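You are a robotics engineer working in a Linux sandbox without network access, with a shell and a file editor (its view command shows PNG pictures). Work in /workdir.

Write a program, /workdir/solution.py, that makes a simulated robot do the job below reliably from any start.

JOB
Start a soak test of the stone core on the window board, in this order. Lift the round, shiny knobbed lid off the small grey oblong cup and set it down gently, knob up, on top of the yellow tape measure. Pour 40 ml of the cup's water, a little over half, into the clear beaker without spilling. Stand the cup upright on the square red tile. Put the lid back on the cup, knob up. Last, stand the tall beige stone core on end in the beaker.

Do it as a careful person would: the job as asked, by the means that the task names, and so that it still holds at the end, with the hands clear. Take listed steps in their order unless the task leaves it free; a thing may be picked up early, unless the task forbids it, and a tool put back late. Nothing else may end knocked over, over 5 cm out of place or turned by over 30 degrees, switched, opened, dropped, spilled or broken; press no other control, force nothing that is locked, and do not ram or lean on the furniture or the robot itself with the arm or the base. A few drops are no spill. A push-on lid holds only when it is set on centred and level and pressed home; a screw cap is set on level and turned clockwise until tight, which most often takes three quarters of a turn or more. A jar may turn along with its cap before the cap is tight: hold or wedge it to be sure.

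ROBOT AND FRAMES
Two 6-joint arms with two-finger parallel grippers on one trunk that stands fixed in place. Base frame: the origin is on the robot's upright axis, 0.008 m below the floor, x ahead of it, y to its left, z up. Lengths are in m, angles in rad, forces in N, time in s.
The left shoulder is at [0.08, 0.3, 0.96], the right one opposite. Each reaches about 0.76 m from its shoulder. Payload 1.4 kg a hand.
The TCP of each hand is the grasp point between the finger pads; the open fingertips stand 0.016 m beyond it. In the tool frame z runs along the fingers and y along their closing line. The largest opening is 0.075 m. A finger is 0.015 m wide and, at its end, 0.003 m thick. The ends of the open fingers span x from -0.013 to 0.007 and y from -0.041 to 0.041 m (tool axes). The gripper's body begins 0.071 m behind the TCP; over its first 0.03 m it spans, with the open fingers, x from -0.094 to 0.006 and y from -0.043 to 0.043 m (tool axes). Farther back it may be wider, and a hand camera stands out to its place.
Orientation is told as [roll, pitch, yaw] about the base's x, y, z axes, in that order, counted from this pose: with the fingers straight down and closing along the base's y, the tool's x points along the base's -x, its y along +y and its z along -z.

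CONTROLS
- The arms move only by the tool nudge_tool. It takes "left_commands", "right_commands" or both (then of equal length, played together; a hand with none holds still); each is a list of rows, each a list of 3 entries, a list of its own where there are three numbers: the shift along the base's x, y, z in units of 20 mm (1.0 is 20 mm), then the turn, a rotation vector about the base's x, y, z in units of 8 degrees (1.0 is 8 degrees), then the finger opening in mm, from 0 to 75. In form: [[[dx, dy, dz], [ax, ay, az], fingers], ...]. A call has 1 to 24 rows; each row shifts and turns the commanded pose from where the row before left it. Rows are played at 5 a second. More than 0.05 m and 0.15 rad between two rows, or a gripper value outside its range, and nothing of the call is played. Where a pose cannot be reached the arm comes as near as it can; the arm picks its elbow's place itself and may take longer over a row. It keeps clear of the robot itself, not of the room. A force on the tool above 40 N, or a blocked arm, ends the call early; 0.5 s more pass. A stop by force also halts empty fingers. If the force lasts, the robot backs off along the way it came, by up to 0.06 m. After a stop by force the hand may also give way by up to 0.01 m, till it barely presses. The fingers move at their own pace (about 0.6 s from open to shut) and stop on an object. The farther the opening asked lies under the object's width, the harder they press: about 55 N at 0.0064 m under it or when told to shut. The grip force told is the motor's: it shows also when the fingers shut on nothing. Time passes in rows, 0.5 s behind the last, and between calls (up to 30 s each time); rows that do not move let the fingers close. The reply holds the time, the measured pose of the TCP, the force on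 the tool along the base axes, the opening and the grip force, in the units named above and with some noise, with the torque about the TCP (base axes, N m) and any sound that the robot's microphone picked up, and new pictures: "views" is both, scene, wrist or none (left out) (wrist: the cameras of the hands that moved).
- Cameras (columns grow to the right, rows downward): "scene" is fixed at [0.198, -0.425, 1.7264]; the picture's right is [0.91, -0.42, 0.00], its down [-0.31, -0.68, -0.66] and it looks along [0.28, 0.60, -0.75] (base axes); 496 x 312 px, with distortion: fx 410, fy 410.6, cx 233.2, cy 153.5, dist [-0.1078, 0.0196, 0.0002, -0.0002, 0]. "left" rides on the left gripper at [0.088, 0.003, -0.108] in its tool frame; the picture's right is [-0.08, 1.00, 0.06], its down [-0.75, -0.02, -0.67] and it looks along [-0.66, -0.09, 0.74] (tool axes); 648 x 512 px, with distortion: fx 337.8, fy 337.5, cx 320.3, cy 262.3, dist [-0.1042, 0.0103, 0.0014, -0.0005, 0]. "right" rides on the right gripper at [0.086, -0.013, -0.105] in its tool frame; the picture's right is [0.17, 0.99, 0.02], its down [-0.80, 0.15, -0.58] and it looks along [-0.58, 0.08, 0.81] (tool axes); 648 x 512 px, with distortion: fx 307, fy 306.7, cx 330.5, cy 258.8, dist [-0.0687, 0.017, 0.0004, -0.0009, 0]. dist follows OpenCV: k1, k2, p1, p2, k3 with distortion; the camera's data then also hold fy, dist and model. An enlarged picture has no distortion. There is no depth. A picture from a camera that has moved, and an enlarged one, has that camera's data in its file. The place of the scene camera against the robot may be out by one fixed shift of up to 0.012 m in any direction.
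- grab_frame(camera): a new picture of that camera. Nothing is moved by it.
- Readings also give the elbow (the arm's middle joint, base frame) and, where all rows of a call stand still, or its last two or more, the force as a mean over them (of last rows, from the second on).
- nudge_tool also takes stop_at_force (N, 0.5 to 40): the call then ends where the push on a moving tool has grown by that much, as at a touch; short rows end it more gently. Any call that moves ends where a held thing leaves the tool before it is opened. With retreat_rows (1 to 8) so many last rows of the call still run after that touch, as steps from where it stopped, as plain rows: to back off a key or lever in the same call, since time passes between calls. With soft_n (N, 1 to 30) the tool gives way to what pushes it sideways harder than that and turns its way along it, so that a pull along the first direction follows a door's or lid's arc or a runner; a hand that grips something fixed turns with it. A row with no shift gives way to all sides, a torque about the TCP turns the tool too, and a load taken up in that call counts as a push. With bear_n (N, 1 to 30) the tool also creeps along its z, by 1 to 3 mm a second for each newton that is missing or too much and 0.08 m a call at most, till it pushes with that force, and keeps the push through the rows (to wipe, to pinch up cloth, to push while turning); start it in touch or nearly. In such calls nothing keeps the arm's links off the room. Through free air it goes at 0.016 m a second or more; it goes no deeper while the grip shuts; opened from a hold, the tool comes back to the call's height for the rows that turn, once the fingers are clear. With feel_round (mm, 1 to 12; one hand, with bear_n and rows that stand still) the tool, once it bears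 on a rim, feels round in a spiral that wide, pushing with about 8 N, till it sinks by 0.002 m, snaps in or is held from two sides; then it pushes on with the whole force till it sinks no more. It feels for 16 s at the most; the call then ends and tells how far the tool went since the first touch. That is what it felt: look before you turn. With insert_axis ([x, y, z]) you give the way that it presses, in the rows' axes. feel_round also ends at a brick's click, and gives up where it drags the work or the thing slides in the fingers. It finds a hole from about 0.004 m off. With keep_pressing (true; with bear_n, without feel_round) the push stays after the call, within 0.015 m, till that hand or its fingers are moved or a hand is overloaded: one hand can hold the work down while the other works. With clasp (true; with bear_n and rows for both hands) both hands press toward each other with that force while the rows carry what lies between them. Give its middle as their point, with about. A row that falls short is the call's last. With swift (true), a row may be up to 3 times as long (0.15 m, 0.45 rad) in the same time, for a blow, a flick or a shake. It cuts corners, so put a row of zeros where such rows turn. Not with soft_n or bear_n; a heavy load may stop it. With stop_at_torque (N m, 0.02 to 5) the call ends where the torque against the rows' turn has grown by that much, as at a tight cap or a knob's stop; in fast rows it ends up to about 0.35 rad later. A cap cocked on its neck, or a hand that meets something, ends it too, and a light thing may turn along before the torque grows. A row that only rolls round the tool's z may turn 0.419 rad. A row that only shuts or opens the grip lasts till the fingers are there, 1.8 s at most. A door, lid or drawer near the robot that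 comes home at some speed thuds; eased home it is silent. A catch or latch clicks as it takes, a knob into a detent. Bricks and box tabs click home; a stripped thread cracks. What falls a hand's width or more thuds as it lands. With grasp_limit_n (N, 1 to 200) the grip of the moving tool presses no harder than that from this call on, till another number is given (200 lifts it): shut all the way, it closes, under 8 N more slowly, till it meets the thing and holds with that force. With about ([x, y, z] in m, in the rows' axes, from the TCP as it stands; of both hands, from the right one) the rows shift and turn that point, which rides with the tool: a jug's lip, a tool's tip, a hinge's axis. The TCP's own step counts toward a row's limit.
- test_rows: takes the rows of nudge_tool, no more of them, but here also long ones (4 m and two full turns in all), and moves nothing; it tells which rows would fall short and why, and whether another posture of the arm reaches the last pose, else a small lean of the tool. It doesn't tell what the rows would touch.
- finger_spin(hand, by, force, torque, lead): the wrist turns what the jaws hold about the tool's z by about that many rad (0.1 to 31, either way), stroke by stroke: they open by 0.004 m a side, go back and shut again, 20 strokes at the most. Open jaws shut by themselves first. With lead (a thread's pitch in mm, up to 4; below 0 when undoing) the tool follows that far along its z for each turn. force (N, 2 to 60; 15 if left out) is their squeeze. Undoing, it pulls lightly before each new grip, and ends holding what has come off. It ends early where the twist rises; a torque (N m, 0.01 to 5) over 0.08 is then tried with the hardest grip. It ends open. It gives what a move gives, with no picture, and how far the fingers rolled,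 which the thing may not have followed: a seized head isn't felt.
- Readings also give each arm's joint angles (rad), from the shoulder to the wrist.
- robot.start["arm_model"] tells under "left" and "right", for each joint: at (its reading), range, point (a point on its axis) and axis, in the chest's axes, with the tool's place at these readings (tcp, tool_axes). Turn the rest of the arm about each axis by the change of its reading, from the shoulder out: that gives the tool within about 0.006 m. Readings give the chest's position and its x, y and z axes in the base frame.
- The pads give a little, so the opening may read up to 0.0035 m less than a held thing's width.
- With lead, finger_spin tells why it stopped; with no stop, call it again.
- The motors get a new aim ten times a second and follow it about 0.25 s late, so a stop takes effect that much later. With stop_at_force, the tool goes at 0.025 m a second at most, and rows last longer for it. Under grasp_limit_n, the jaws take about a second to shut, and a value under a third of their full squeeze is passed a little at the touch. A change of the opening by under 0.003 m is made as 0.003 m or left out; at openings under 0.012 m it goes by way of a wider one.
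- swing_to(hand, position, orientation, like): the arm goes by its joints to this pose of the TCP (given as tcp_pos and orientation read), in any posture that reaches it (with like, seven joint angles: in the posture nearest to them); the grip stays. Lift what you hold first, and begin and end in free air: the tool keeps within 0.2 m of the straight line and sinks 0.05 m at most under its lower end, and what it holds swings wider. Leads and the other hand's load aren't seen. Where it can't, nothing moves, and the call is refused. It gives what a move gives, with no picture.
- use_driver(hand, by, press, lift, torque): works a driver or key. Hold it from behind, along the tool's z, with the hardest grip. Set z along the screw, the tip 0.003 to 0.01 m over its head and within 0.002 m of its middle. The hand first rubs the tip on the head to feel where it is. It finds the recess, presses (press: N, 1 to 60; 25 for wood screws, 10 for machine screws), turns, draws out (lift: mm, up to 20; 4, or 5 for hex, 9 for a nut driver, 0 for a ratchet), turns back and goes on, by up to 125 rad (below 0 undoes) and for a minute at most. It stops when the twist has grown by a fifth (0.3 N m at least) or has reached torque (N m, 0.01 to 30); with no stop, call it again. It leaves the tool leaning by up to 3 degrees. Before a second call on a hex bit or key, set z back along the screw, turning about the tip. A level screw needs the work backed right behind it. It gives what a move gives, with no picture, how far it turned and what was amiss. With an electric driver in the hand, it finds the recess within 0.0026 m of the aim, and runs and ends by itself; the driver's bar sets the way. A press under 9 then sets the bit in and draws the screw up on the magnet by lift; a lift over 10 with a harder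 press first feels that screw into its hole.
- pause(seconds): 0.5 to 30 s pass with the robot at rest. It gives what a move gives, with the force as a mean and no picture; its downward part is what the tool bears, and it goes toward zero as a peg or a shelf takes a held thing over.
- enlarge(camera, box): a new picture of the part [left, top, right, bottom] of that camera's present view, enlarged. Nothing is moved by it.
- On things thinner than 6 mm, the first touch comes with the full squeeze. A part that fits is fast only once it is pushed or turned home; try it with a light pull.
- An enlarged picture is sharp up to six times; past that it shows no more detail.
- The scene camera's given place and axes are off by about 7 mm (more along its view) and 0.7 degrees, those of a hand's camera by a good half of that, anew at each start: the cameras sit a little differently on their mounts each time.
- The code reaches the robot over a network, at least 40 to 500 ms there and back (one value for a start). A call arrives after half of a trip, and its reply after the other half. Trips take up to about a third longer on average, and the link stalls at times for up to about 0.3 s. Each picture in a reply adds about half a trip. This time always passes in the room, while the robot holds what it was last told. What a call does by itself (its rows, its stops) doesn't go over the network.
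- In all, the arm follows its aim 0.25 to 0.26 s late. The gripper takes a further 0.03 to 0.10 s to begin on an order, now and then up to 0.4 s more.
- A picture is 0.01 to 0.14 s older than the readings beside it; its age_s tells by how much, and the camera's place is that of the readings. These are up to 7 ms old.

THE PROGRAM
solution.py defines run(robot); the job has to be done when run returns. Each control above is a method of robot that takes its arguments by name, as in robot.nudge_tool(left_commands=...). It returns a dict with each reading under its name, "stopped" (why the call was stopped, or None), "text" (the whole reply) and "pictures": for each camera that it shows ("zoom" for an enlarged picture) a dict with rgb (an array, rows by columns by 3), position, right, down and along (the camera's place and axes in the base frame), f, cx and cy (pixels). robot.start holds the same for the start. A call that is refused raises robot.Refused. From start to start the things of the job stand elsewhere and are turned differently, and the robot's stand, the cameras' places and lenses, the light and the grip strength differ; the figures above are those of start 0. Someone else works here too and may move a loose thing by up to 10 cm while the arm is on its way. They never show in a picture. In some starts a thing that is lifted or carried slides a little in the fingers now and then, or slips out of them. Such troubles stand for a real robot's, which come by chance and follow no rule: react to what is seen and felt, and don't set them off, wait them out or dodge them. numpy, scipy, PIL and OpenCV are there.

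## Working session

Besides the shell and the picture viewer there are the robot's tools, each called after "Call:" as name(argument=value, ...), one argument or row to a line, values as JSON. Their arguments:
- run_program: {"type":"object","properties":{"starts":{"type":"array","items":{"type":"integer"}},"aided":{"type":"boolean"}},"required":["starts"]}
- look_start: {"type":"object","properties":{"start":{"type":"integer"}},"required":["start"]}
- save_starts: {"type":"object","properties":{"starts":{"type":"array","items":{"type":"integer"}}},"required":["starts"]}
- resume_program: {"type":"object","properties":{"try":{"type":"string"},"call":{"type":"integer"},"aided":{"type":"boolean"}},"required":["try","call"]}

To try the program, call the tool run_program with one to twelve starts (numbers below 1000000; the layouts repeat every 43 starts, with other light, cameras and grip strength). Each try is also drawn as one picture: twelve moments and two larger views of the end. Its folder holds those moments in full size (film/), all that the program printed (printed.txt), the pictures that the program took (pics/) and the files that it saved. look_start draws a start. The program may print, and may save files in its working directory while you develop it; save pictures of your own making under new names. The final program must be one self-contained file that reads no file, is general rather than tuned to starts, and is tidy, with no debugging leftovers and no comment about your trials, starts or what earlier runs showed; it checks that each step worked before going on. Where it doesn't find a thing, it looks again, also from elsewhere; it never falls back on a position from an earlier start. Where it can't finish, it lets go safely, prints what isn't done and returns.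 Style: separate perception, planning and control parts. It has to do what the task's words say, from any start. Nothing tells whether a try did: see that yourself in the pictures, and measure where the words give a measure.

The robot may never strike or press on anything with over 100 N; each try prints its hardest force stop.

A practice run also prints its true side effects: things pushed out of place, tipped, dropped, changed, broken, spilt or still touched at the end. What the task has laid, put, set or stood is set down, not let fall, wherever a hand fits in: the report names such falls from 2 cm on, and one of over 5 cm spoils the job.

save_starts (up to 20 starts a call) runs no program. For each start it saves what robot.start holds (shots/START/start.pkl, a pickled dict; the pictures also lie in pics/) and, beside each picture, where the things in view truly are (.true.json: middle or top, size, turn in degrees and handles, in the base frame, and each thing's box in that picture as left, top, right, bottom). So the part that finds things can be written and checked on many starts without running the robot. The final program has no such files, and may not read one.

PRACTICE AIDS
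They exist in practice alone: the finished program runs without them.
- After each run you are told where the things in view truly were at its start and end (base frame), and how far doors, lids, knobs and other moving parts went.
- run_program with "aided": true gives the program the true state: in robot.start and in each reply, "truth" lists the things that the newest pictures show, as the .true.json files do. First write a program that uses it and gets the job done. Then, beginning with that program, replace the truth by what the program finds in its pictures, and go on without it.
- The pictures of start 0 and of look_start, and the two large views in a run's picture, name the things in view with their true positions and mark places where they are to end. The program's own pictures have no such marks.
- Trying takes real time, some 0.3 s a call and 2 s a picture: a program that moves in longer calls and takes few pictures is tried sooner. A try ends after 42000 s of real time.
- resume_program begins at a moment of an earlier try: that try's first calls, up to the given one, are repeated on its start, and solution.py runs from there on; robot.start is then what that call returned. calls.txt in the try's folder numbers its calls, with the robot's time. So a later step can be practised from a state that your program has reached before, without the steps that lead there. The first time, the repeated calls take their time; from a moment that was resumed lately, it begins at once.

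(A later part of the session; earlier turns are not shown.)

```bash
cd /workdir; ls runs/028_start198; wc runs/028_start198/trace.txt; cat runs/028_start198/printed.txt | head -50
```

```text
calls.txt
film
film.png
pics
printed.txt
rec.pkl
solution.py
trace.txt
  373  8498 42200 runs/028_start198/trace.txt
Done: find the things
Done: set the lid on the tape measure
Poured 40.0 ml of 112.1 ml.
Done: pour 40 ml into the beaker and stand the cup on the tile
Done: put the lid back on the cup
Trouble: the left arm stopped: stopped in row 10 (left hand): the held thing left the tool; the commanded pose is now the measured one
Trouble: no hand can bring the core to its place
Trouble: the core can't be found
Trouble: the core can't be found
Trouble: the core can't be found
Trouble: the core can't be found
Trouble: the core can't be found
Trouble: the core can't be found
NOT done: stand the core in the beaker
NOT done: check that all still stands in its place
```

```bash
cd /workdir; wc -l src/*; cat src/90_job*
```

```text
    39 src/00_head.py
   133 src/10_geometry.py
   166 src/20_robot.py
   169 src/25_things.py
   248 src/30_views.py
   229 src/35_board.py
   233 src/40_finding.py
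   406 src/50_planning.py
   167 src/70_arm.py
   247 src/75_hand.py
   209 src/90_job.py
  2246 total
# ======================================================================================
# The job
# ======================================================================================

def station(x, y, z, pitch, heading, roll=0):
    """A tool pose, with its angles in degrees."""
    return pose([x, y, z], aimed(pitch * DEG, heading * DEG, roll * DEG))


# Where the hands rest, and the poses from which each first looks over the board.
RESTS = {"left": station(0.23, 0.43, 1.06, 25, 41), "right": station(0.2, -0.45, 1.06, 25, -51)}
TOURS = {
    "left": [station(0.30, 0.30, 1.08, 25, -5, -10), station(0.34, 0.18, 1.07, 30, -65, -60),
             station(0.39, 0.26, 1.17, 40, -5, -80), station(0.30, 0.20, 1.07, 30, 20, -30),
             station(0.25, 0.13, 1.14, 35, -25, -20), station(0.37, 0.09, 1.08, 40, 20, 70),
             station(0.30, 0.28, 1.07, 30, 40, 70), station(0.38, 0.04, 1.08, 30, -40, 80)],
    "right": [station(0.22, -0.16, 1.1, 28, 45), station(0.34, -0.02, 1.1, 30, 25, -40),
              station(0.33, 0.0, 1.15, 36, 60, 10), station(0.36, -0.08, 1.09, 30, 75, 60)]}


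@dataclass
class Water:
    """The cup's water at first and now; None where it has yet to be measured."""
    full: float = None
    left: float = None


class Job:
    """The steps in their order. A step that goes wrong is taken up again from how things stand."""

    TRIES = 8
    SHORTFALL = 3 * ML

    def __init__(self, robot):
        self.left, self.right = self.hands = [Hand(robot, side) for side in ("left", "right")]
        self.hand, self.scene, self.water = self.left, None, Water()
        self.mishaps = (Trouble, robot.Refused, ValueError)

    def run(self):
        steps = [(self.survey, "find the things"),
                 (self.lid_aside, "set the lid on the tape measure"),
                 (self.dose, "pour 40 ml into the beaker and stand the cup on the tile"),
                 (self.lid_back, "put the lid back on the cup"),
                 (self.core_in, "stand the core in the beaker"),
                 (self.confirm, "check that all still stands in its place")]
        while steps and self.attempt(steps[0][0]):
            print("Done:", steps.pop(0)[1])
        self.attempt(self.withdraw)
        for _, words in steps:
            print("NOT done:", words)

    def attempt(self, step):
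        for earlier in range(self.TRIES):
            try:
                step()
                return True
            except self.mishaps as trouble:
                print("Trouble:", trouble)
                if earlier >= 2:
                    self.hand.shun()
                remedies = {BadGrip: self.set_aside, NoPlan: self.look_over}
                with suppress(*self.mishaps):
                    remedies.get(type(trouble), self.hand.back_off)()
        return False

    def survey(self):
        """Bring the hands up clear of the board, and look over it with the left one."""
        self.right.fold(RESTS["right"])
        if self.left.aim[2, 3] < 1:
            self.left.move(station(0.29, 0.3, 1.06, 18, 0), BRISK)
        views = self.tour(self.left)
        self.scene = self.left.scene = Scene(Board(views, 0.85))
        self.left.aim = self.left.tool
        self.scene.discover(views)
        for view in views[::3]:
            self.scene.board.align(view, self.scene.screens())
        self.search()

    def lid_aside(self):
        self.bring(self.scene.lid, Place(self.scene.tape))

    def dose(self):
        """Pour, stand the cup on the tile, and check by the water that is left in it."""
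        water = self.water
        pour = water.full is None or water.left is not None
        self.bring(self.scene.cup, Place(self.scene.tile), pour)
        water.left = self.measure_water()
        print(f"Poured {(water.full - water.left) / ML:.1f} ml of {water.full / ML:.1f} ml.")
        if water.full - water.left < DOSE - self.SHORTFALL:
            raise Trouble("too little water was poured")

    def lid_back(self):
        self.bring(self.scene.lid, Place(self.scene.cup))

    def core_in(self):
        self.bring(self.scene.core, Place(self.scene.beaker, inside=True))

    def confirm(self):
        """Look at the cup once more, and put right what has been moved meanwhile."""
        cup, on_tile = self.scene.cup, Place(self.scene.tile)
        self.search()
        if not self.hand.held:
            self.use(self.left)
            self.hand.inspect(cup, self.hand.aim)
        if not on_tile.holds(cup):
            self.lid_aside()
            self.bring(cup, on_tile)
        self.lid_back()
        self.core_in()

    def bring(self, thing, place, pour=False):
        """Move a thing to its place, after any moves that have to make way for that."""
        self.search()
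        for _ in range(4):
            if self.hand.held is not thing:
                self.set_aside()
                if place.holds(thing) and not pour:
                    return
                move = Tactics(self.scene, self.hands).next_move(thing, place, pour)
                if move.place is place and pour and self.water.full is None:
                    self.water.full = self.water.left = self.measure_water(1.3 * DOSE)
                self.use(move.arm)
                self.hand.take(move)
                if move.place is not place:
                    self.hand.put(move.place)
                    continue
            if pour:
                if self.water.full is None or self.hand.grasps is not GRASPS[CUP][0]:
                    raise BadGrip("the cup wasn't taken up for pouring")
                self.hand.pour(self.water, self.water.full - DOSE)
            self.hand.put(place)
            return
        raise Trouble(f"the {thing.name} can't be got at")

    def measure_water(self, least=0.0):
        """The water in the cup, as this hand sees it, or else the other one."""
        with suppress(NoOutlook):
            return self.hand.measure_water(least)
        self.use(self.right if self.hand is self.left else self.left)
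        return self.hand.measure_water(least)

    def set_aside(self):
        """Set down what the hand holds, on a free spot."""
        if self.hand.held:
            self.hand.put(Tactics(self.scene, self.hands).parking(self.hand))

    def use(self, hand):
        """Let the other hand rest, and get this one ready."""
        if hand is not self.hand:
            self.rest()
            self.hand = hand
        if hand.scene is None:
            views = self.tour(hand)
            screens = self.scene.screens()
            if not any(self.scene.board.align(view, screens, 80) for view in views):
                raise Trouble(f"the {hand.side} hand's camera doesn't show the board")
            for reach, view in product((25, 8), views):
                self.scene.board.align(view, screens, reach)
            hand.scene, hand.aim = self.scene, hand.tool

    @staticmethod
    def tour(hand):
        """Views of the board from all round; those of a repeated tour are from other places."""
        views, base = [], hand.errors.nominal.base
        inward = hand.tours % 3 * -4 * DEG * np.sign(base[1])
        hand.opening, hand.tours = WIDE_OPEN, hand.tours + 1
        for goal in TOURS[hand.side]:
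            hand.swing(swung(goal, base, inward))
            views.append(hand.picture())
        calibrate_mount(views)
        return views

    def look_over(self):
        """Look at each thing once more."""
        self.use(self.left)
        for thing in self.scene.things:
            with suppress(Trouble):
                self.hand.inspect(thing, self.hand.aim)

    def search(self):
        """Look for missing things: at their last place, and then ever farther from it."""
        board = self.scene.board
        spots = apply(board.frame, np.column_stack(grid(0.13, np.arange(0.2, 0.8, 0.11), 0)))
        for thing in self.scene.things:
            if thing.missing:
                self.use(self.hand if self.hand.held else self.left)
                points = np.r_[[[*thing.foot[:2], board.height]],
                               spots[np.argsort(norm(spots - thing.foot, axis=1))]]
                self.hand.search(thing, points[board.covers(points)])

    def rest(self):
        if self.hand.scene:
            self.hand.go(RESTS[self.hand.side])
        else:
            self.hand.swing(RESTS[self.hand.side])

    def withdraw(self):
        """Empty the hand and get it clear; failing that, take things to be where last seen."""
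        try:
            self.set_aside()
            self.rest()
        except Trouble:
            for thing in self.scene.things if self.scene else []:
                thing.missing = False
            raise


def run(robot):
    Job(robot).run()
```

```bash
cd /workdir; grep -n "left the tool" runs/028_start198/trace.txt | head -3 | cut -c1-300; cat tmp/r1.py; cat dev/spy.py
```

```text
184:[122 167s] !! STOPPED stopped in row 10 (left hand): the held thing left the tool; the commanded pose is now the measured one ['time_s: 166.7', 'heard: thud, thud', 'stopped in row 10 (left hand): the held thing left the tool; the commanded pose is now the measured one']
185:[122 167s] !! TROUBLE in inspect the left arm stopped: stopped in row 10 (left hand): the held thing left the tool; the commanded pose is now the measured one
186:[122 167s] !! TROUBLE in put the left arm stopped: stopped in row 10 (left hand): the held thing left the tool; the commanded pose is now the measured one
import sys; sys.path.insert(0,'/workdir/dev')
from util import *
np.set_printoptions(precision=1,suppress=True,linewidth=200)
n,s,lo,hi=map(int,sys.argv[1:5])
for i,name,k,r in calls(n,s,lo,hi):
    if name=='joints': continue
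    print(i,name,{a:b for a,b in k.items() if 'commands' not in a})
    for a in k:
        if 'commands' in a and len(sys.argv)>5:
            for row in k[a]: print('    ',np.array(row[0])*20,np.array(row[1])*8,row[2])
    print('   ',' | '.join(l for l in r['text'].split('\n') if not l.startswith(('right','chest','left_el','left_jo')))[:600])
    for t in r.get('truth') or []:
        if t['name'] in ('gauging cup','plug','stone core','test beaker'): print('      ',t['name'],t['centre'],t.get('tilt'),t.get('yaw'))
import pickle as _pk, time as _tm, traceback as _tb
cv2.setNumThreads(1)
np.set_printoptions(precision=1,suppress=True,linewidth=220)
_LOG=open('trace.txt','w'); _REC=open('rec.pkl','wb'); _ST=dict(n=0,t=0,pic=0,truth={},job=None)
def _say(*a): print('[%d %.0fs]'%(_ST['n'],_ST['t']),*a,file=_LOG,flush=True)
class _Spy:
    def __init__(s,robot): s.robot=robot; s.start=robot.start; s.Refused=robot.Refused; _pk.dump(('start',{},dict(robot.start)),_REC)
    def __getattr__(s,name):
        def call(**k):
            r=getattr(s.robot,name)(**k); _ST['n']+=1; _ST['t']=r.get('time_s',_ST['t']); _pk.dump((name,k,dict(r)),_REC); _REC.flush()
            for t in r.get('truth') or []:
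                o=_ST['truth'].get(t['name']); _ST['truth'][t['name']]=t; j=_ST['job']
                held=[_N[h.held.name] for h in j.hands if h.held]
                if o and not o.get('held') and t['name'] not in held and norm(np.subtract(t['centre'],o['centre']))>.004: _say('!! TRUE MOVE',t['name'],o['centre'],t['centre'],t.get('tilt'))
                t['held']=t['name'] in held
            if r.get('stopped'): _say('!! STOPPED',r['stopped'],[l for l in r['text'].split('\n') if not l.startswith(('left','right','chest'))])
            elif 'leant' in r.get('text','') or 'out of reach' in r.get('text','') or 'sound' in r.get('text',''): _say('!! TEXT',[l for l in r['text'].split('\n') if not l.startswith(('left','right','chest'))])
            return r
        return call
_N={'lid':'plug','cup':'gauging cup','tape measure':'tape measure','core':'stone core','beaker':'test beaker','tile':'lifted quarry tile'}
def _wrap(cls,name,after):
    f=getattr(cls,name)
    def g(self,*a,**k):
        r=f(self,*a,**k); after(self,r,*a,**k); return r
    setattr(cls,name,g)
def _announce(cls,name):
    f=getattr(cls,name)
    def g(self,*a,**k):
        _say('>>',getattr(self,'side',''),name,*[getattr(x,'thing',x).name for x in a if isinstance(x,(Thing,Move))],'cpu %.0f'%_tm.process_time())
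        try: return f(self,*a,**k)
        except Trouble as e: _say('!! TROUBLE in',name,e); raise
    setattr(cls,name,g)
for _n in 'take put pour measure_water inspect back_off let_go'.split(): _announce(Hand,_n)
def _sent(self,r,c,**k):
    e=step_between(self.aim,self.tool); q=self.errors.nominal.inverse(self.command)[0]
    _say('   mv',self.side[0],len(c),'at',np.int32(self.aim[:3,3]*1000),'err',e[:3]*1000,e[3:]/DEG,'open %.1f'%(1000*self.posture.opening))
    _pk.dump(('joints',dict(side=self.side,n=len(c),cmd=q,read=self.posture.joints,way=self.way,trim=self.trim,load=self.load,t=_ST['t']),{}),_REC)
_wrap(Arm,'_send',_sent)
_FITS=[]
_wrap(OutlineFitter,'fit',lambda self,r,frame:_FITS.append((self.outline,r,frame)))
def _looked(self,seen):
    o=[]
    H=[x for x in _FITS if self.held and x[0]==self.held.shape.outline]
    if len(H)>1: b=max(H,key=lambda x:x[1].merit); _FITS[:len(H)]=[H[0]]+[(b[0],b[1],H[0][2])]*(b is not H[0])
    for ol,f,fr in _FITS:
        for t in self.scene.things:
            if ol==t.shape.outline and f.shown>.2: o.append('%s%s %d/%d %s%s'%('H:' if t is self.held else '+' if t in seen else '?' if t.missing else '.',t.name[:4],100*f.shown,100*f.support,(f.pose-fr)[:3,3]*1000,step_between(fr,f.pose)[3:]/DEG if t is self.held else ''))
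    _FITS.clear(); _say('   look',*o)
    if _ST['truth']:
        o=[]
        for t in seen+[self.held]*bool(self.held):
            T=_ST['truth'].get(_N[t.name])
            if T: o.append('%s %s%s'%(t.name[:4],np.int32(np.round(((t.foot+t.top)/2-T['centre'])*1000)),' tilt %.1f/%d'%(lean(t.pose)/DEG,T['tilt']) if t is self.held else ''))
        _say('     vs truth',*o)
_wrap(Hand,'look',_looked)
_al=Board.align
def _align(self,view,*a):
    t=view.tool; ok=_al(self,view,*a); e=step_between(t,view.tool)
    if not ok or norm(e[:3])>.0007: _say('     align',ok,e[:3]*1000,e[3:]/DEG)
    return ok
Board.align=_align
_wrap(Tactics,'next_move',lambda self,m,*a:_say('== move',m.arm.side,m.thing.name,'to',m.place.base.name if m.place.base else 'spot','pitch %.0f cost %.1f'%(180-lean(m.hold.grasp)/DEG,m.cost)))
_wrap(Hand,'measure_water',lambda self,v,*a:_say('== water %.1f'%(v/ML)))
def run(robot):
    try:
        _ST['job']=j=Job(_Spy(robot)); j.run()
    except Exception: _say(_tb.format_exc()); print(_tb.format_exc()[-500:])
    _say('end cpu %.0f'%_tm.process_time())
```

```bash
cd /workdir; cat src/50_planning.py
```

```text
# ======================================================================================
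# Planning
# ======================================================================================

SPINS = pose(rotation=about(2, np.arange(0, 360, 10) * DEG))
STAND_OFF, LIFT = 0.07, 0.025
NO_CARGO = np.zeros((0, 3))
# How far the water stands under the cup's lip before and after a pour, and how high over it
# when a very small pour and a whole dose are cut off.
FREEBOARD, LAST_HEADS = 0.005, (0.0027, 0.0038)


def backed(tools, distance=STAND_OFF):
    """Tool poses drawn back along their fingers."""
    return shifted(tools, -distance * tools[..., :3, 2])


def cheapest(options):
    return min(options, key=lambda option: option.cost)


def same_poses(thing):
    """The poses in which a thing looks just as it stands."""
    return thing.pose @ SPINS[::1 if thing.shape.round else len(SPINS) // 2]


def turned_like(thing, frame):
    """Of the poses in which a thing looks as it stands, the one that is turned like a frame."""
    frames = same_poses(thing)
    return frames[(frames[:, :3, 0] @ frame[:3, 0]).argmax()]


def squared(grip, grasp):
    """A thing's pose in the tool frame, once the fingers have shut on it near a grasp."""
    off = grip @ grasp
    return pose(off[:3, 3] * [1, 0, 1], about(1, np.arctan2(-off[2, 0], off[0, 0]))) @ inv(grasp)


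@dataclass
class Grasps:
    """The tool's poses in a thing's frame, and their costs, for gripping a width with a force."""
    tools: np.ndarray
    costs: np.ndarray
    width: float
    force: float

    @property
    def opening(self):
        """How wide the fingers open for them."""
        return self.width + 0.014

    @classmethod
    def by_knob(cls):
        pitch = np.arange(20, 66, 5)
        tools = backed(pose(0.022 * UP, aimed(pitch * DEG, 0)), 0.009)
        return cls(tools, ((pitch - 35) / 20)**2, 0.019, 40)

    @classmethod
    def across_cup(cls):
        pitch, offset, height = grid(np.arange(10, 71, 10), [-0.02, -0.003, 0.014], [0.056, 0.064])
        lever = offset - (0.071 - height) * np.tan(pitch * DEG)
        costs = ((pitch - 40) / 50)**2 + (lever / 0.025)**2 + 50 * (height - 0.056)
        return cls(pose(np.c_[offset, 0 * offset, height], aimed(pitch * DEG, 0)), costs, 0.06, 45)

    @classmethod
    def by_cup_wall(cls):
        """For moving the cup out of a place where the hand has no room around it."""
        pitch, heading, end = grid([30, 40, 50], [0, np.pi], [0, 1])
        walls = pose(rotation=about(2, end * np.pi / 2)) @ pose(
            [0, 0.0282, 0.068] + np.outer(end, [0, 0.02, 0]), about(0, -HOLLOW.SLOPE))
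        tools = walls @ pose(rotation=aimed(pitch * DEG, heading))
        return cls(tools, 4 + ((pitch - 35) / 30)**2, 0.003, 45)

    @classmethod
    def across_core(cls):
        pitch, height = grid(np.arange(30, 91, 10), [0.116, 0.128])
        costs = ((pitch - 50) / 50)**2 + (height - 0.116) / 0.04
        return cls(pose(np.outer(height, UP), aimed(pitch * DEG, 0)), costs, 0.056, 60)


GRASPS = {LID: [Grasps.by_knob()], CORE: [Grasps.across_core()],
          CUP: [Grasps.across_cup(), Grasps.by_cup_wall()]}


def pouring(beaker, side, heading, veer, tilt):
    """The cup's poses with its lip over the beaker, as low as the beaker's rim lets it be.

    It is tilted toward a side of its own, which points to a heading; that veers as it tilts.
    """
    side, heading, tilt = np.broadcast_arrays(side, heading + veer * (1 - tilt), tilt)
    rotation = about(2, heading) @ about(1, tilt) @ about(2, -side)
    lip = HOLLOW.rim[(about(2, side)[..., 0] @ HOLLOW.rim.T).argmax(-1)]
    frames = pose(beaker.top + 0.007 * about(2, heading)[..., 0], rotation) @ pose(-lip)
    points = apply(frames, np.linspace(lip, lip * [0.93, 0.88, 0], 12, axis=-2)) - beaker.top
    outside = np.maximum(norm(points[..., :2], axis=-1) - 0.045, 0)
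    return shifted(frames, UP * (0.009 - (points[..., 2] + outside).min(-1, keepdims=True)))


def pouring_tilts(volume, keep, side):
    """The cup's tilt in each row of a pour: from the brink to full flow, a while there, back."""
    ready, done = (HOLLOW.tilt_for(water, side, -FREEBOARD) for water in (volume, keep))
    flowing = HOLLOW.tilt_for(keep, side, np.interp(volume - keep, (0, DOSE), LAST_HEADS))
    return np.interp(range(25), [0, 12, 20, 24], [ready, flowing, flowing, done])


@dataclass
class Hold:
    """A thing's pose, the tool's pose in the thing's frame, and what that choice costs."""
    frame: np.ndarray
    grasp: np.ndarray
    cost: float


class Planner:
    """Weighs poses and ways for a hand and its cargo, among all but the thing that it handles."""

    def __init__(self, arm, scene, thing, opening, cargo=NO_CARGO):
        self.linkage, self.blocks = arm.errors.linkage, arm.blocks
        self.board, self.laden = scene.board, len(cargo) > 0
        column = self.linkage.base + np.r_[ring(-0.3, 0.06, count=12), ring(0.1, 0.06, count=12)]
        other_arm = AT_REST * [1, -np.sign(self.linkage.base[1]), 1]
        self.obstacles = [*scene.obstacles(thing), *map(Solid, (other_arm, DECK, column))]
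        stalk = np.linspace(arm.mount[:3, 3], MOTOR.mean(0), 5)
        self.points = np.vstack([*both_fingers(np.r_[FINGER, skin(FINGER, 0.03)], opening),
                                 skin(PALM, 0.04), MOTOR, stalk, apply(arm.mount, CAMERA), cargo])
        self.radii = np.r_[np.zeros(len(self.points) + len(KNUCKLE)), [ARM_RADIUS] * 4]

    def _clearance(self, tools, joints):
        _, places, axes = self.linkage.forward(joints)
        _, elbow, wrist, swivel = np.moveaxis(places, -2, 0)
        x, y = axes[..., 4, :], axes[..., 3, :]
        knuckle = apply(pose(swivel, np.stack([x, y, np.cross(x, y)], -1)), KNUCKLE)
        links = np.stack([swivel, wrist, (3 * wrist + elbow) / 4, (wrist + elbow) / 2], -2)
        points = np.float32(np.concatenate([apply(tools, self.points), knuckle, links], -2))
        return np.stack([(solid.distance(points, 0.08) - self.radii).min(-1)
                         for solid in self.obstacles], -1)

    def _overhangs(self, tools):
        """Whether the cargo would miss the board if it fell."""
        return self.laden & ~self.board.covers(tools[..., :3, 3], 0.04)

    def _blocked(self, joints):
        """How often the arm got into trouble near each path."""
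        return sum((norm(joints - block, axis=-1) < 0.25).any(-1) for block in self.blocks)

    def costs(self, paths, extra=0.0, most=12):
        """What each path costs in closeness to joint limits and obstacles; inf if it won't do.

        Only the most promising paths are tested for obstacles, more only if none of these do.
        """
        joints, spare = self.linkage.inverse(paths)
        spare = spare.min(-1)
        strain = np.where(spare > 0.02, extra + (0.08 / np.maximum(spare, 0.02))**2, np.inf)
        strain += 0.1 * (joints[..., 4:]**2).sum(-1).mean(-1) + 5 * self._blocked(joints)
        costs, order = np.full(len(paths), np.inf), np.argsort(strain)[:np.isfinite(strain).sum()]
        for first in range(0, len(order), most):
            some = order[first:first + most]
            if strain[some[0]] > costs.min() - 0.5 * first / most:
                break
            room = self._clearance(paths[some], joints[some]).min(-2)
            crowding = ((0.016 / np.maximum(room, 0.004))**2 - 0.16).sum(-1)
            costs[some] = np.where(room.min(-1) > 0.004, strain[some] + crowding, np.inf)
        return costs

    def allows(self, path):
        """Whether a path is just about within reach and clear."""
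        joints, spare = self.linkage.inverse(path)
        return spare.min() > 0 and self._clearance(path, joints).min() > 0.001

    def hold(self, frames, choices, extra=0.0, rise=LIFT):
        """The best of a thing's poses and of its grasps, for taking it up or setting it down."""
        tools = (frames[:, None] @ choices).reshape(-1, 4, 4)
        stations = [backed(tools), backed(tools, STAND_OFF / 2), tools, shifted(tools, UP * rise)]
        costs = self.costs(np.stack(stations, 1), np.tile(extra, len(frames)))
        frame, grasp = divmod(costs.argmin(), len(choices))
        return Hold(frames[frame], choices[grasp], costs.min())

    def pour(self, beaker, grasp):
        """The side, heading and veer for pouring with a grasp, and the cost."""
        ways = np.column_stack(grid(np.array([-58, -45, -32, 32, 45, 58]) * DEG,
                                    np.arange(0, 360, 20) * DEG, [-0.7, 0, 0.7]))
        frames = pouring(beaker, *ways.T[..., None], np.array([0, 20, 35, 45, 55, 69]) * DEG)
        costs = self.costs(frames @ grasp, abs(abs(ways[:, 0]) - 45 * DEG))
        return ways[costs.argmin()], costs.min()

    def route(self, start, goal):
        """A clear path: direct, or lifted, drawn in and turned into line with the arm."""
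        reach = max(norm((end[:3, 3] - self.linkage.base)[:2]) for end in (start, goal))
        radii = {0.17, *(max(reach - pull, 0.21) for pull in (0, 0.05, 0.12, 0.22, 1))}
        paths = np.array([self._detour(start, goal, *how) for how in product(
            (-1, 0, 0.03, 0.06, 0.1, 0.15), radii, (0, 0.7))])
        steps = norm(np.diff(paths[..., :3, 3], axis=1, prepend=paths[:, :1, :3, 3]), axis=2)
        joints, spares = self.linkage.inverse(paths)
        efforts = ((steps * (1 + self._overhangs(paths))).sum(1) + self._blocked(joints)
                   + 0.05 * abs(np.diff(joints, axis=1)).sum((1, 2)))
        efforts[spares.min(1) < min(0.02, *spares[0, [0, -1]]) - 0.01] = np.inf
        best, least = None, np.inf
        for k in np.argsort(efforts):
            if efforts[k] >= least:
                break
            room = self._clearance(paths[k], joints[k])
            cost = efforts[k] + self._risk(room, steps[k].cumsum()[:, None])
            if cost < least:
                best, least = paths[k], cost
        if best is None:
            raise Trouble("there is no clear way for the hand")
        return best

    def _detour(self, start, goal, lift, radius, ease):
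        def drawn_in(end):
            out = (end[:3, 3] - base) * [1, 1, 0]
            shift = UP * max(height - end[2, 3], 0) + out * min(radius / norm(out) - 1, 0)
            return nudged(end, np.r_[shift, UP * ease * np.arcsin(end[:3, 1] @ out / norm(out))])

        base, height = self.linkage.base, max(start[2, 3], goal[2, 3]) + lift
        first, second = drawn_in(start), drawn_in(goal)
        return np.vstack([line(start, first, count=8), arc(first, second, base),
                          line(second, goal, count=8)])

    @staticmethod
    def _risk(room, run):
        """A path has to have room, less so near its ends if these are tight."""
        wanted = np.minimum(np.minimum(room[0] + run / 5, room[-1] + (run[-1] - run) / 5), 0.027)
        if (room < np.minimum(np.minimum(room[0], room[-1]) - 0.004, 0.005)).any():
            return np.inf
        return (np.maximum(wanted - room, 0).max(0)**2).sum() / 0.02**2

    def outlook(self, tools, shown, near):
        """Of poses that show these shares of something, a good one close to a pose."""
        away = step_between(near, tools)
        extra = (8 * norm(away[:, :3], axis=1) + norm(away[:, 3:], axis=1) + self._overhangs(tools)
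                 + np.interp(shown, [0.3, 0.6, 1], [15, 1.6, 0], left=np.inf))
        costs = self.costs(tools[:, None], extra / 3)
        if np.isinf(costs.min()):
            raise NoOutlook("there is no place to look from")
        return tools[costs.argmin()]


def viewpoints(arm, target, laden):
    """Tool poses with a target before the camera; a laden hand tilts no more than it has to."""
    headings = bearing(target - arm.errors.linkage.base) + np.arange(-45, 46, 15) * DEG
    if laden:
        rotation = arm.aim[:3, :3] @ about(1, max(115 * DEG - lean(arm.aim), 0))
        rotations = about(2, headings + np.pi / 2 - bearing(rotation[:, 1])) @ rotation
    else:
        rotations = aimed(*grid(np.arange(10, 51, 8) * DEG, headings[1::2]))
    spots = grid([0.07, 0.04, 0.01, -0.03], np.linspace(-0.1, 0.1, 5), np.arange(0.03, 0.32, 0.04))
    return (pose(target, rotations)[:, None] @ pose(-np.column_stack(spots))).reshape(-1, 4, 4)


@dataclass
class Place:
    """Where a thing is to stand: on a base, or without one at a spot of the board."""
    base: Thing = None
    spot: np.ndarray = None
    inside: bool = False

    @property
    def point(self):
        if self.base is None:
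            return self.spot[:3, 3]
        return self.base.foot + BEAKER_FLOOR * UP if self.inside else self.base.top

    @property
    def rise(self):
        """How high over it a thing has to arrive."""
        return 0.11 if self.inside else LIFT

    def holds(self, thing):
        """Whether a thing stands there, well within the edges of the base."""
        if self.base is None:
            return norm(thing.foot - self.point) < 0.02
        off = abs((thing.foot - self.point) @ self.base.pose[:3, :3])
        leeways = {CUP: (0.008, 0.0045), TILE: (0.02, 0.02), BEAKER: (0.025, 0.025)}
        leeway = leeways.get(self.base.shape, (0.011, 0.011))
        return not thing.missing and (off < (*leeway, 0.006)).all()

    def frames(self, thing):
        """The poses that a thing may have there."""
        if self.base is None:
            return same_poses(replace(thing, pose=self.spot))
        return pose(self.point) @ SPINS


@dataclass
class Move:
    """An arm takes a thing with a hold, which is one of some grasps, to bring it to a place."""
    arm: object
    thing: Thing
    grasps: Grasps
    hold: Hold
    place: Place
    cost: float


class Tactics:
    """Chooses the arm and the grasp for a task, and a move that makes way for it if need be."""

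    SECOND_ARM, DETOUR = 1.0, 3.0

    def __init__(self, scene, arms):
        self.scene, self.arms = scene, arms

    def next_move(self, thing, place, pour=False):
        """The move that brings a thing to a place, or the one that has to come before it."""
        core = self.scene.core
        uses = {arm: self._uses(arm, thing, place, pour) + k * self.SECOND_ARM
                for k, arm in enumerate(self.arms)}
        fair = min(costs.min() for costs in uses.values()) + self.DETOUR + 1
        best = self._first_move(thing, place, uses, fair)
        if best.cost > fair + self.DETOUR and thing is not core:
            with core.supposed(shifted(core.pose, -UP)):
                freed = self._first_move(thing, place, uses, fair)

            def afterwards():
                planner, hold = self._planner(freed.arm, thing, freed.grasps), freed.hold
                if norm(core.foot - freed.place.point) < 0.1:
                    return np.inf
                return freed.cost + planner.hold(hold.frame[None], hold.grasp[None]).cost

            if freed.cost + self.DETOUR < best.cost:
                best = cheapest([best, *self._detours(core, afterwards)])
        if np.isinf(best.cost):
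            raise NoPlan(f"no hand can bring the {thing.name} to its place")
        return best

    def parking(self, hand):
        """A free spot close by where a hand can set down what it holds."""
        def cost(place, crowding):
            hold = planner.hold(place.frames(thing), inv(hand.grip)[None])
            return hold.cost + crowding + 10 * norm(place.point - thing.foot)

        thing = hand.held
        planner = self._planner(hand, thing, hand.grasps)
        spots = self._free_spots(thing)
        if not spots:
            raise Trouble(f"there is no free spot for the {thing.name}")
        return min(spots, key=lambda spot: cost(*spot))[0]

    def _first_move(self, thing, place, uses, fair):
        """The thing goes to its place at once if that costs little, else maybe by a free spot."""
        def direct():
            frames = same_poses(thing)
            holds = {arm: self._planner(arm, thing, grasps).hold(frames, grasps.tools, use)
                     for arm, use in uses.items()}
            return cheapest(Move(arm, thing, grasps, hold, place, hold.cost)
                            for arm, hold in holds.items())

        grasps = GRASPS[thing.shape][0]
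        move = direct()
        if move.cost < fair:
            return move
        return cheapest([move, *self._detours(thing, lambda: direct().cost)])

    def _planner(self, arm, thing, grasps, cargo=NO_CARGO):
        return Planner(arm, self.scene, thing, grasps.opening, cargo)

    def _each_grasp(self, arm, thing, grasps, frames, rise=LIFT):
        planner = self._planner(arm, thing, grasps)
        return [planner.hold(frames, tool[None], cost, rise)
                for tool, cost in zip(grasps.tools, grasps.costs)]

    def _uses(self, arm, thing, place, pour):
        """What each grasp costs once the thing is in the hand."""
        grasps = GRASPS[thing.shape][0]
        holds = self._each_grasp(arm, thing, grasps, place.frames(thing), place.rise)
        for hold in holds:
            if pour and np.isfinite(hold.cost):
                cargo = apply(inv(hold.grasp), thing.shape.skin)
                planner = self._planner(arm, thing, grasps, cargo)
                hold.cost += planner.pour(self.scene.beaker, hold.grasp)[1]
        return np.array([hold.cost for hold in holds])

    def _detours(self, thing, afterwards):
        """Moves of a thing to free spots, each with the cost of what follows."""
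        spots = []
        for place, crowding in self._free_spots(thing):
            with thing.supposed(place.spot):
                spots.append((place, self.DETOUR + crowding + afterwards()))
        for arm, grasps in product(self.arms, GRASPS[thing.shape]):
            planner = self._planner(arm, thing, grasps)
            takes = self._each_grasp(arm, thing, grasps, same_poses(thing))
            for place, later in spots:
                costs = [take.cost + later for take in takes]
                put = planner.hold(place.frames(thing), grasps.tools, costs)
                hold = next(take for take in takes if np.array_equal(take.grasp, put.grasp))
                yield Move(arm, thing, grasps, hold, place, put.cost)

    def _free_spots(self, thing):
        """Places on the bare board between the job's things, and how crowded each one is."""
        board = self.scene.board
        ends = [apply(inv(board.frame), each.foot)[1] for each in self.scene.things]
        own = np.clip(apply(inv(board.frame), thing.foot), [0.07, 0, 0], [0.2, 1, 0])
        others = grid(np.arange(0.07, 0.22, 0.02), np.arange(min(ends) + 0.05, max(ends), 0.02), 0)
        points = apply(board.frame, np.r_[[own], np.column_stack(others)])
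        radius = norm(thing.shape.corners[:, :2], axis=1).max()
        room = np.min([solid.distance(points + 0.015 * UP, 0.12)
                       for solid in self.scene.obstacles(thing)[1:]], 0) - radius
        free = (room > 0.012) & board.covers(points, 0.055)
        chosen = [0] if free[0] else []
        for k in np.argsort(-room + 0.05 * norm(points - thing.foot, axis=1)):
            if free[k] and all(norm(points[k] - points[j]) > 0.05 for j in chosen):
                chosen.append(k)
        headings = bearing(points - np.mean([arm.errors.linkage.base for arm in self.arms], 0))
        return [(Place(spot=pose(points[k], about(2, headings[k] + yaw))), (0.02 / room[k])**2)
                for k in chosen[:14] for yaw in ([0] if thing.shape.round else [-0.6, 0, 0.6])]
```

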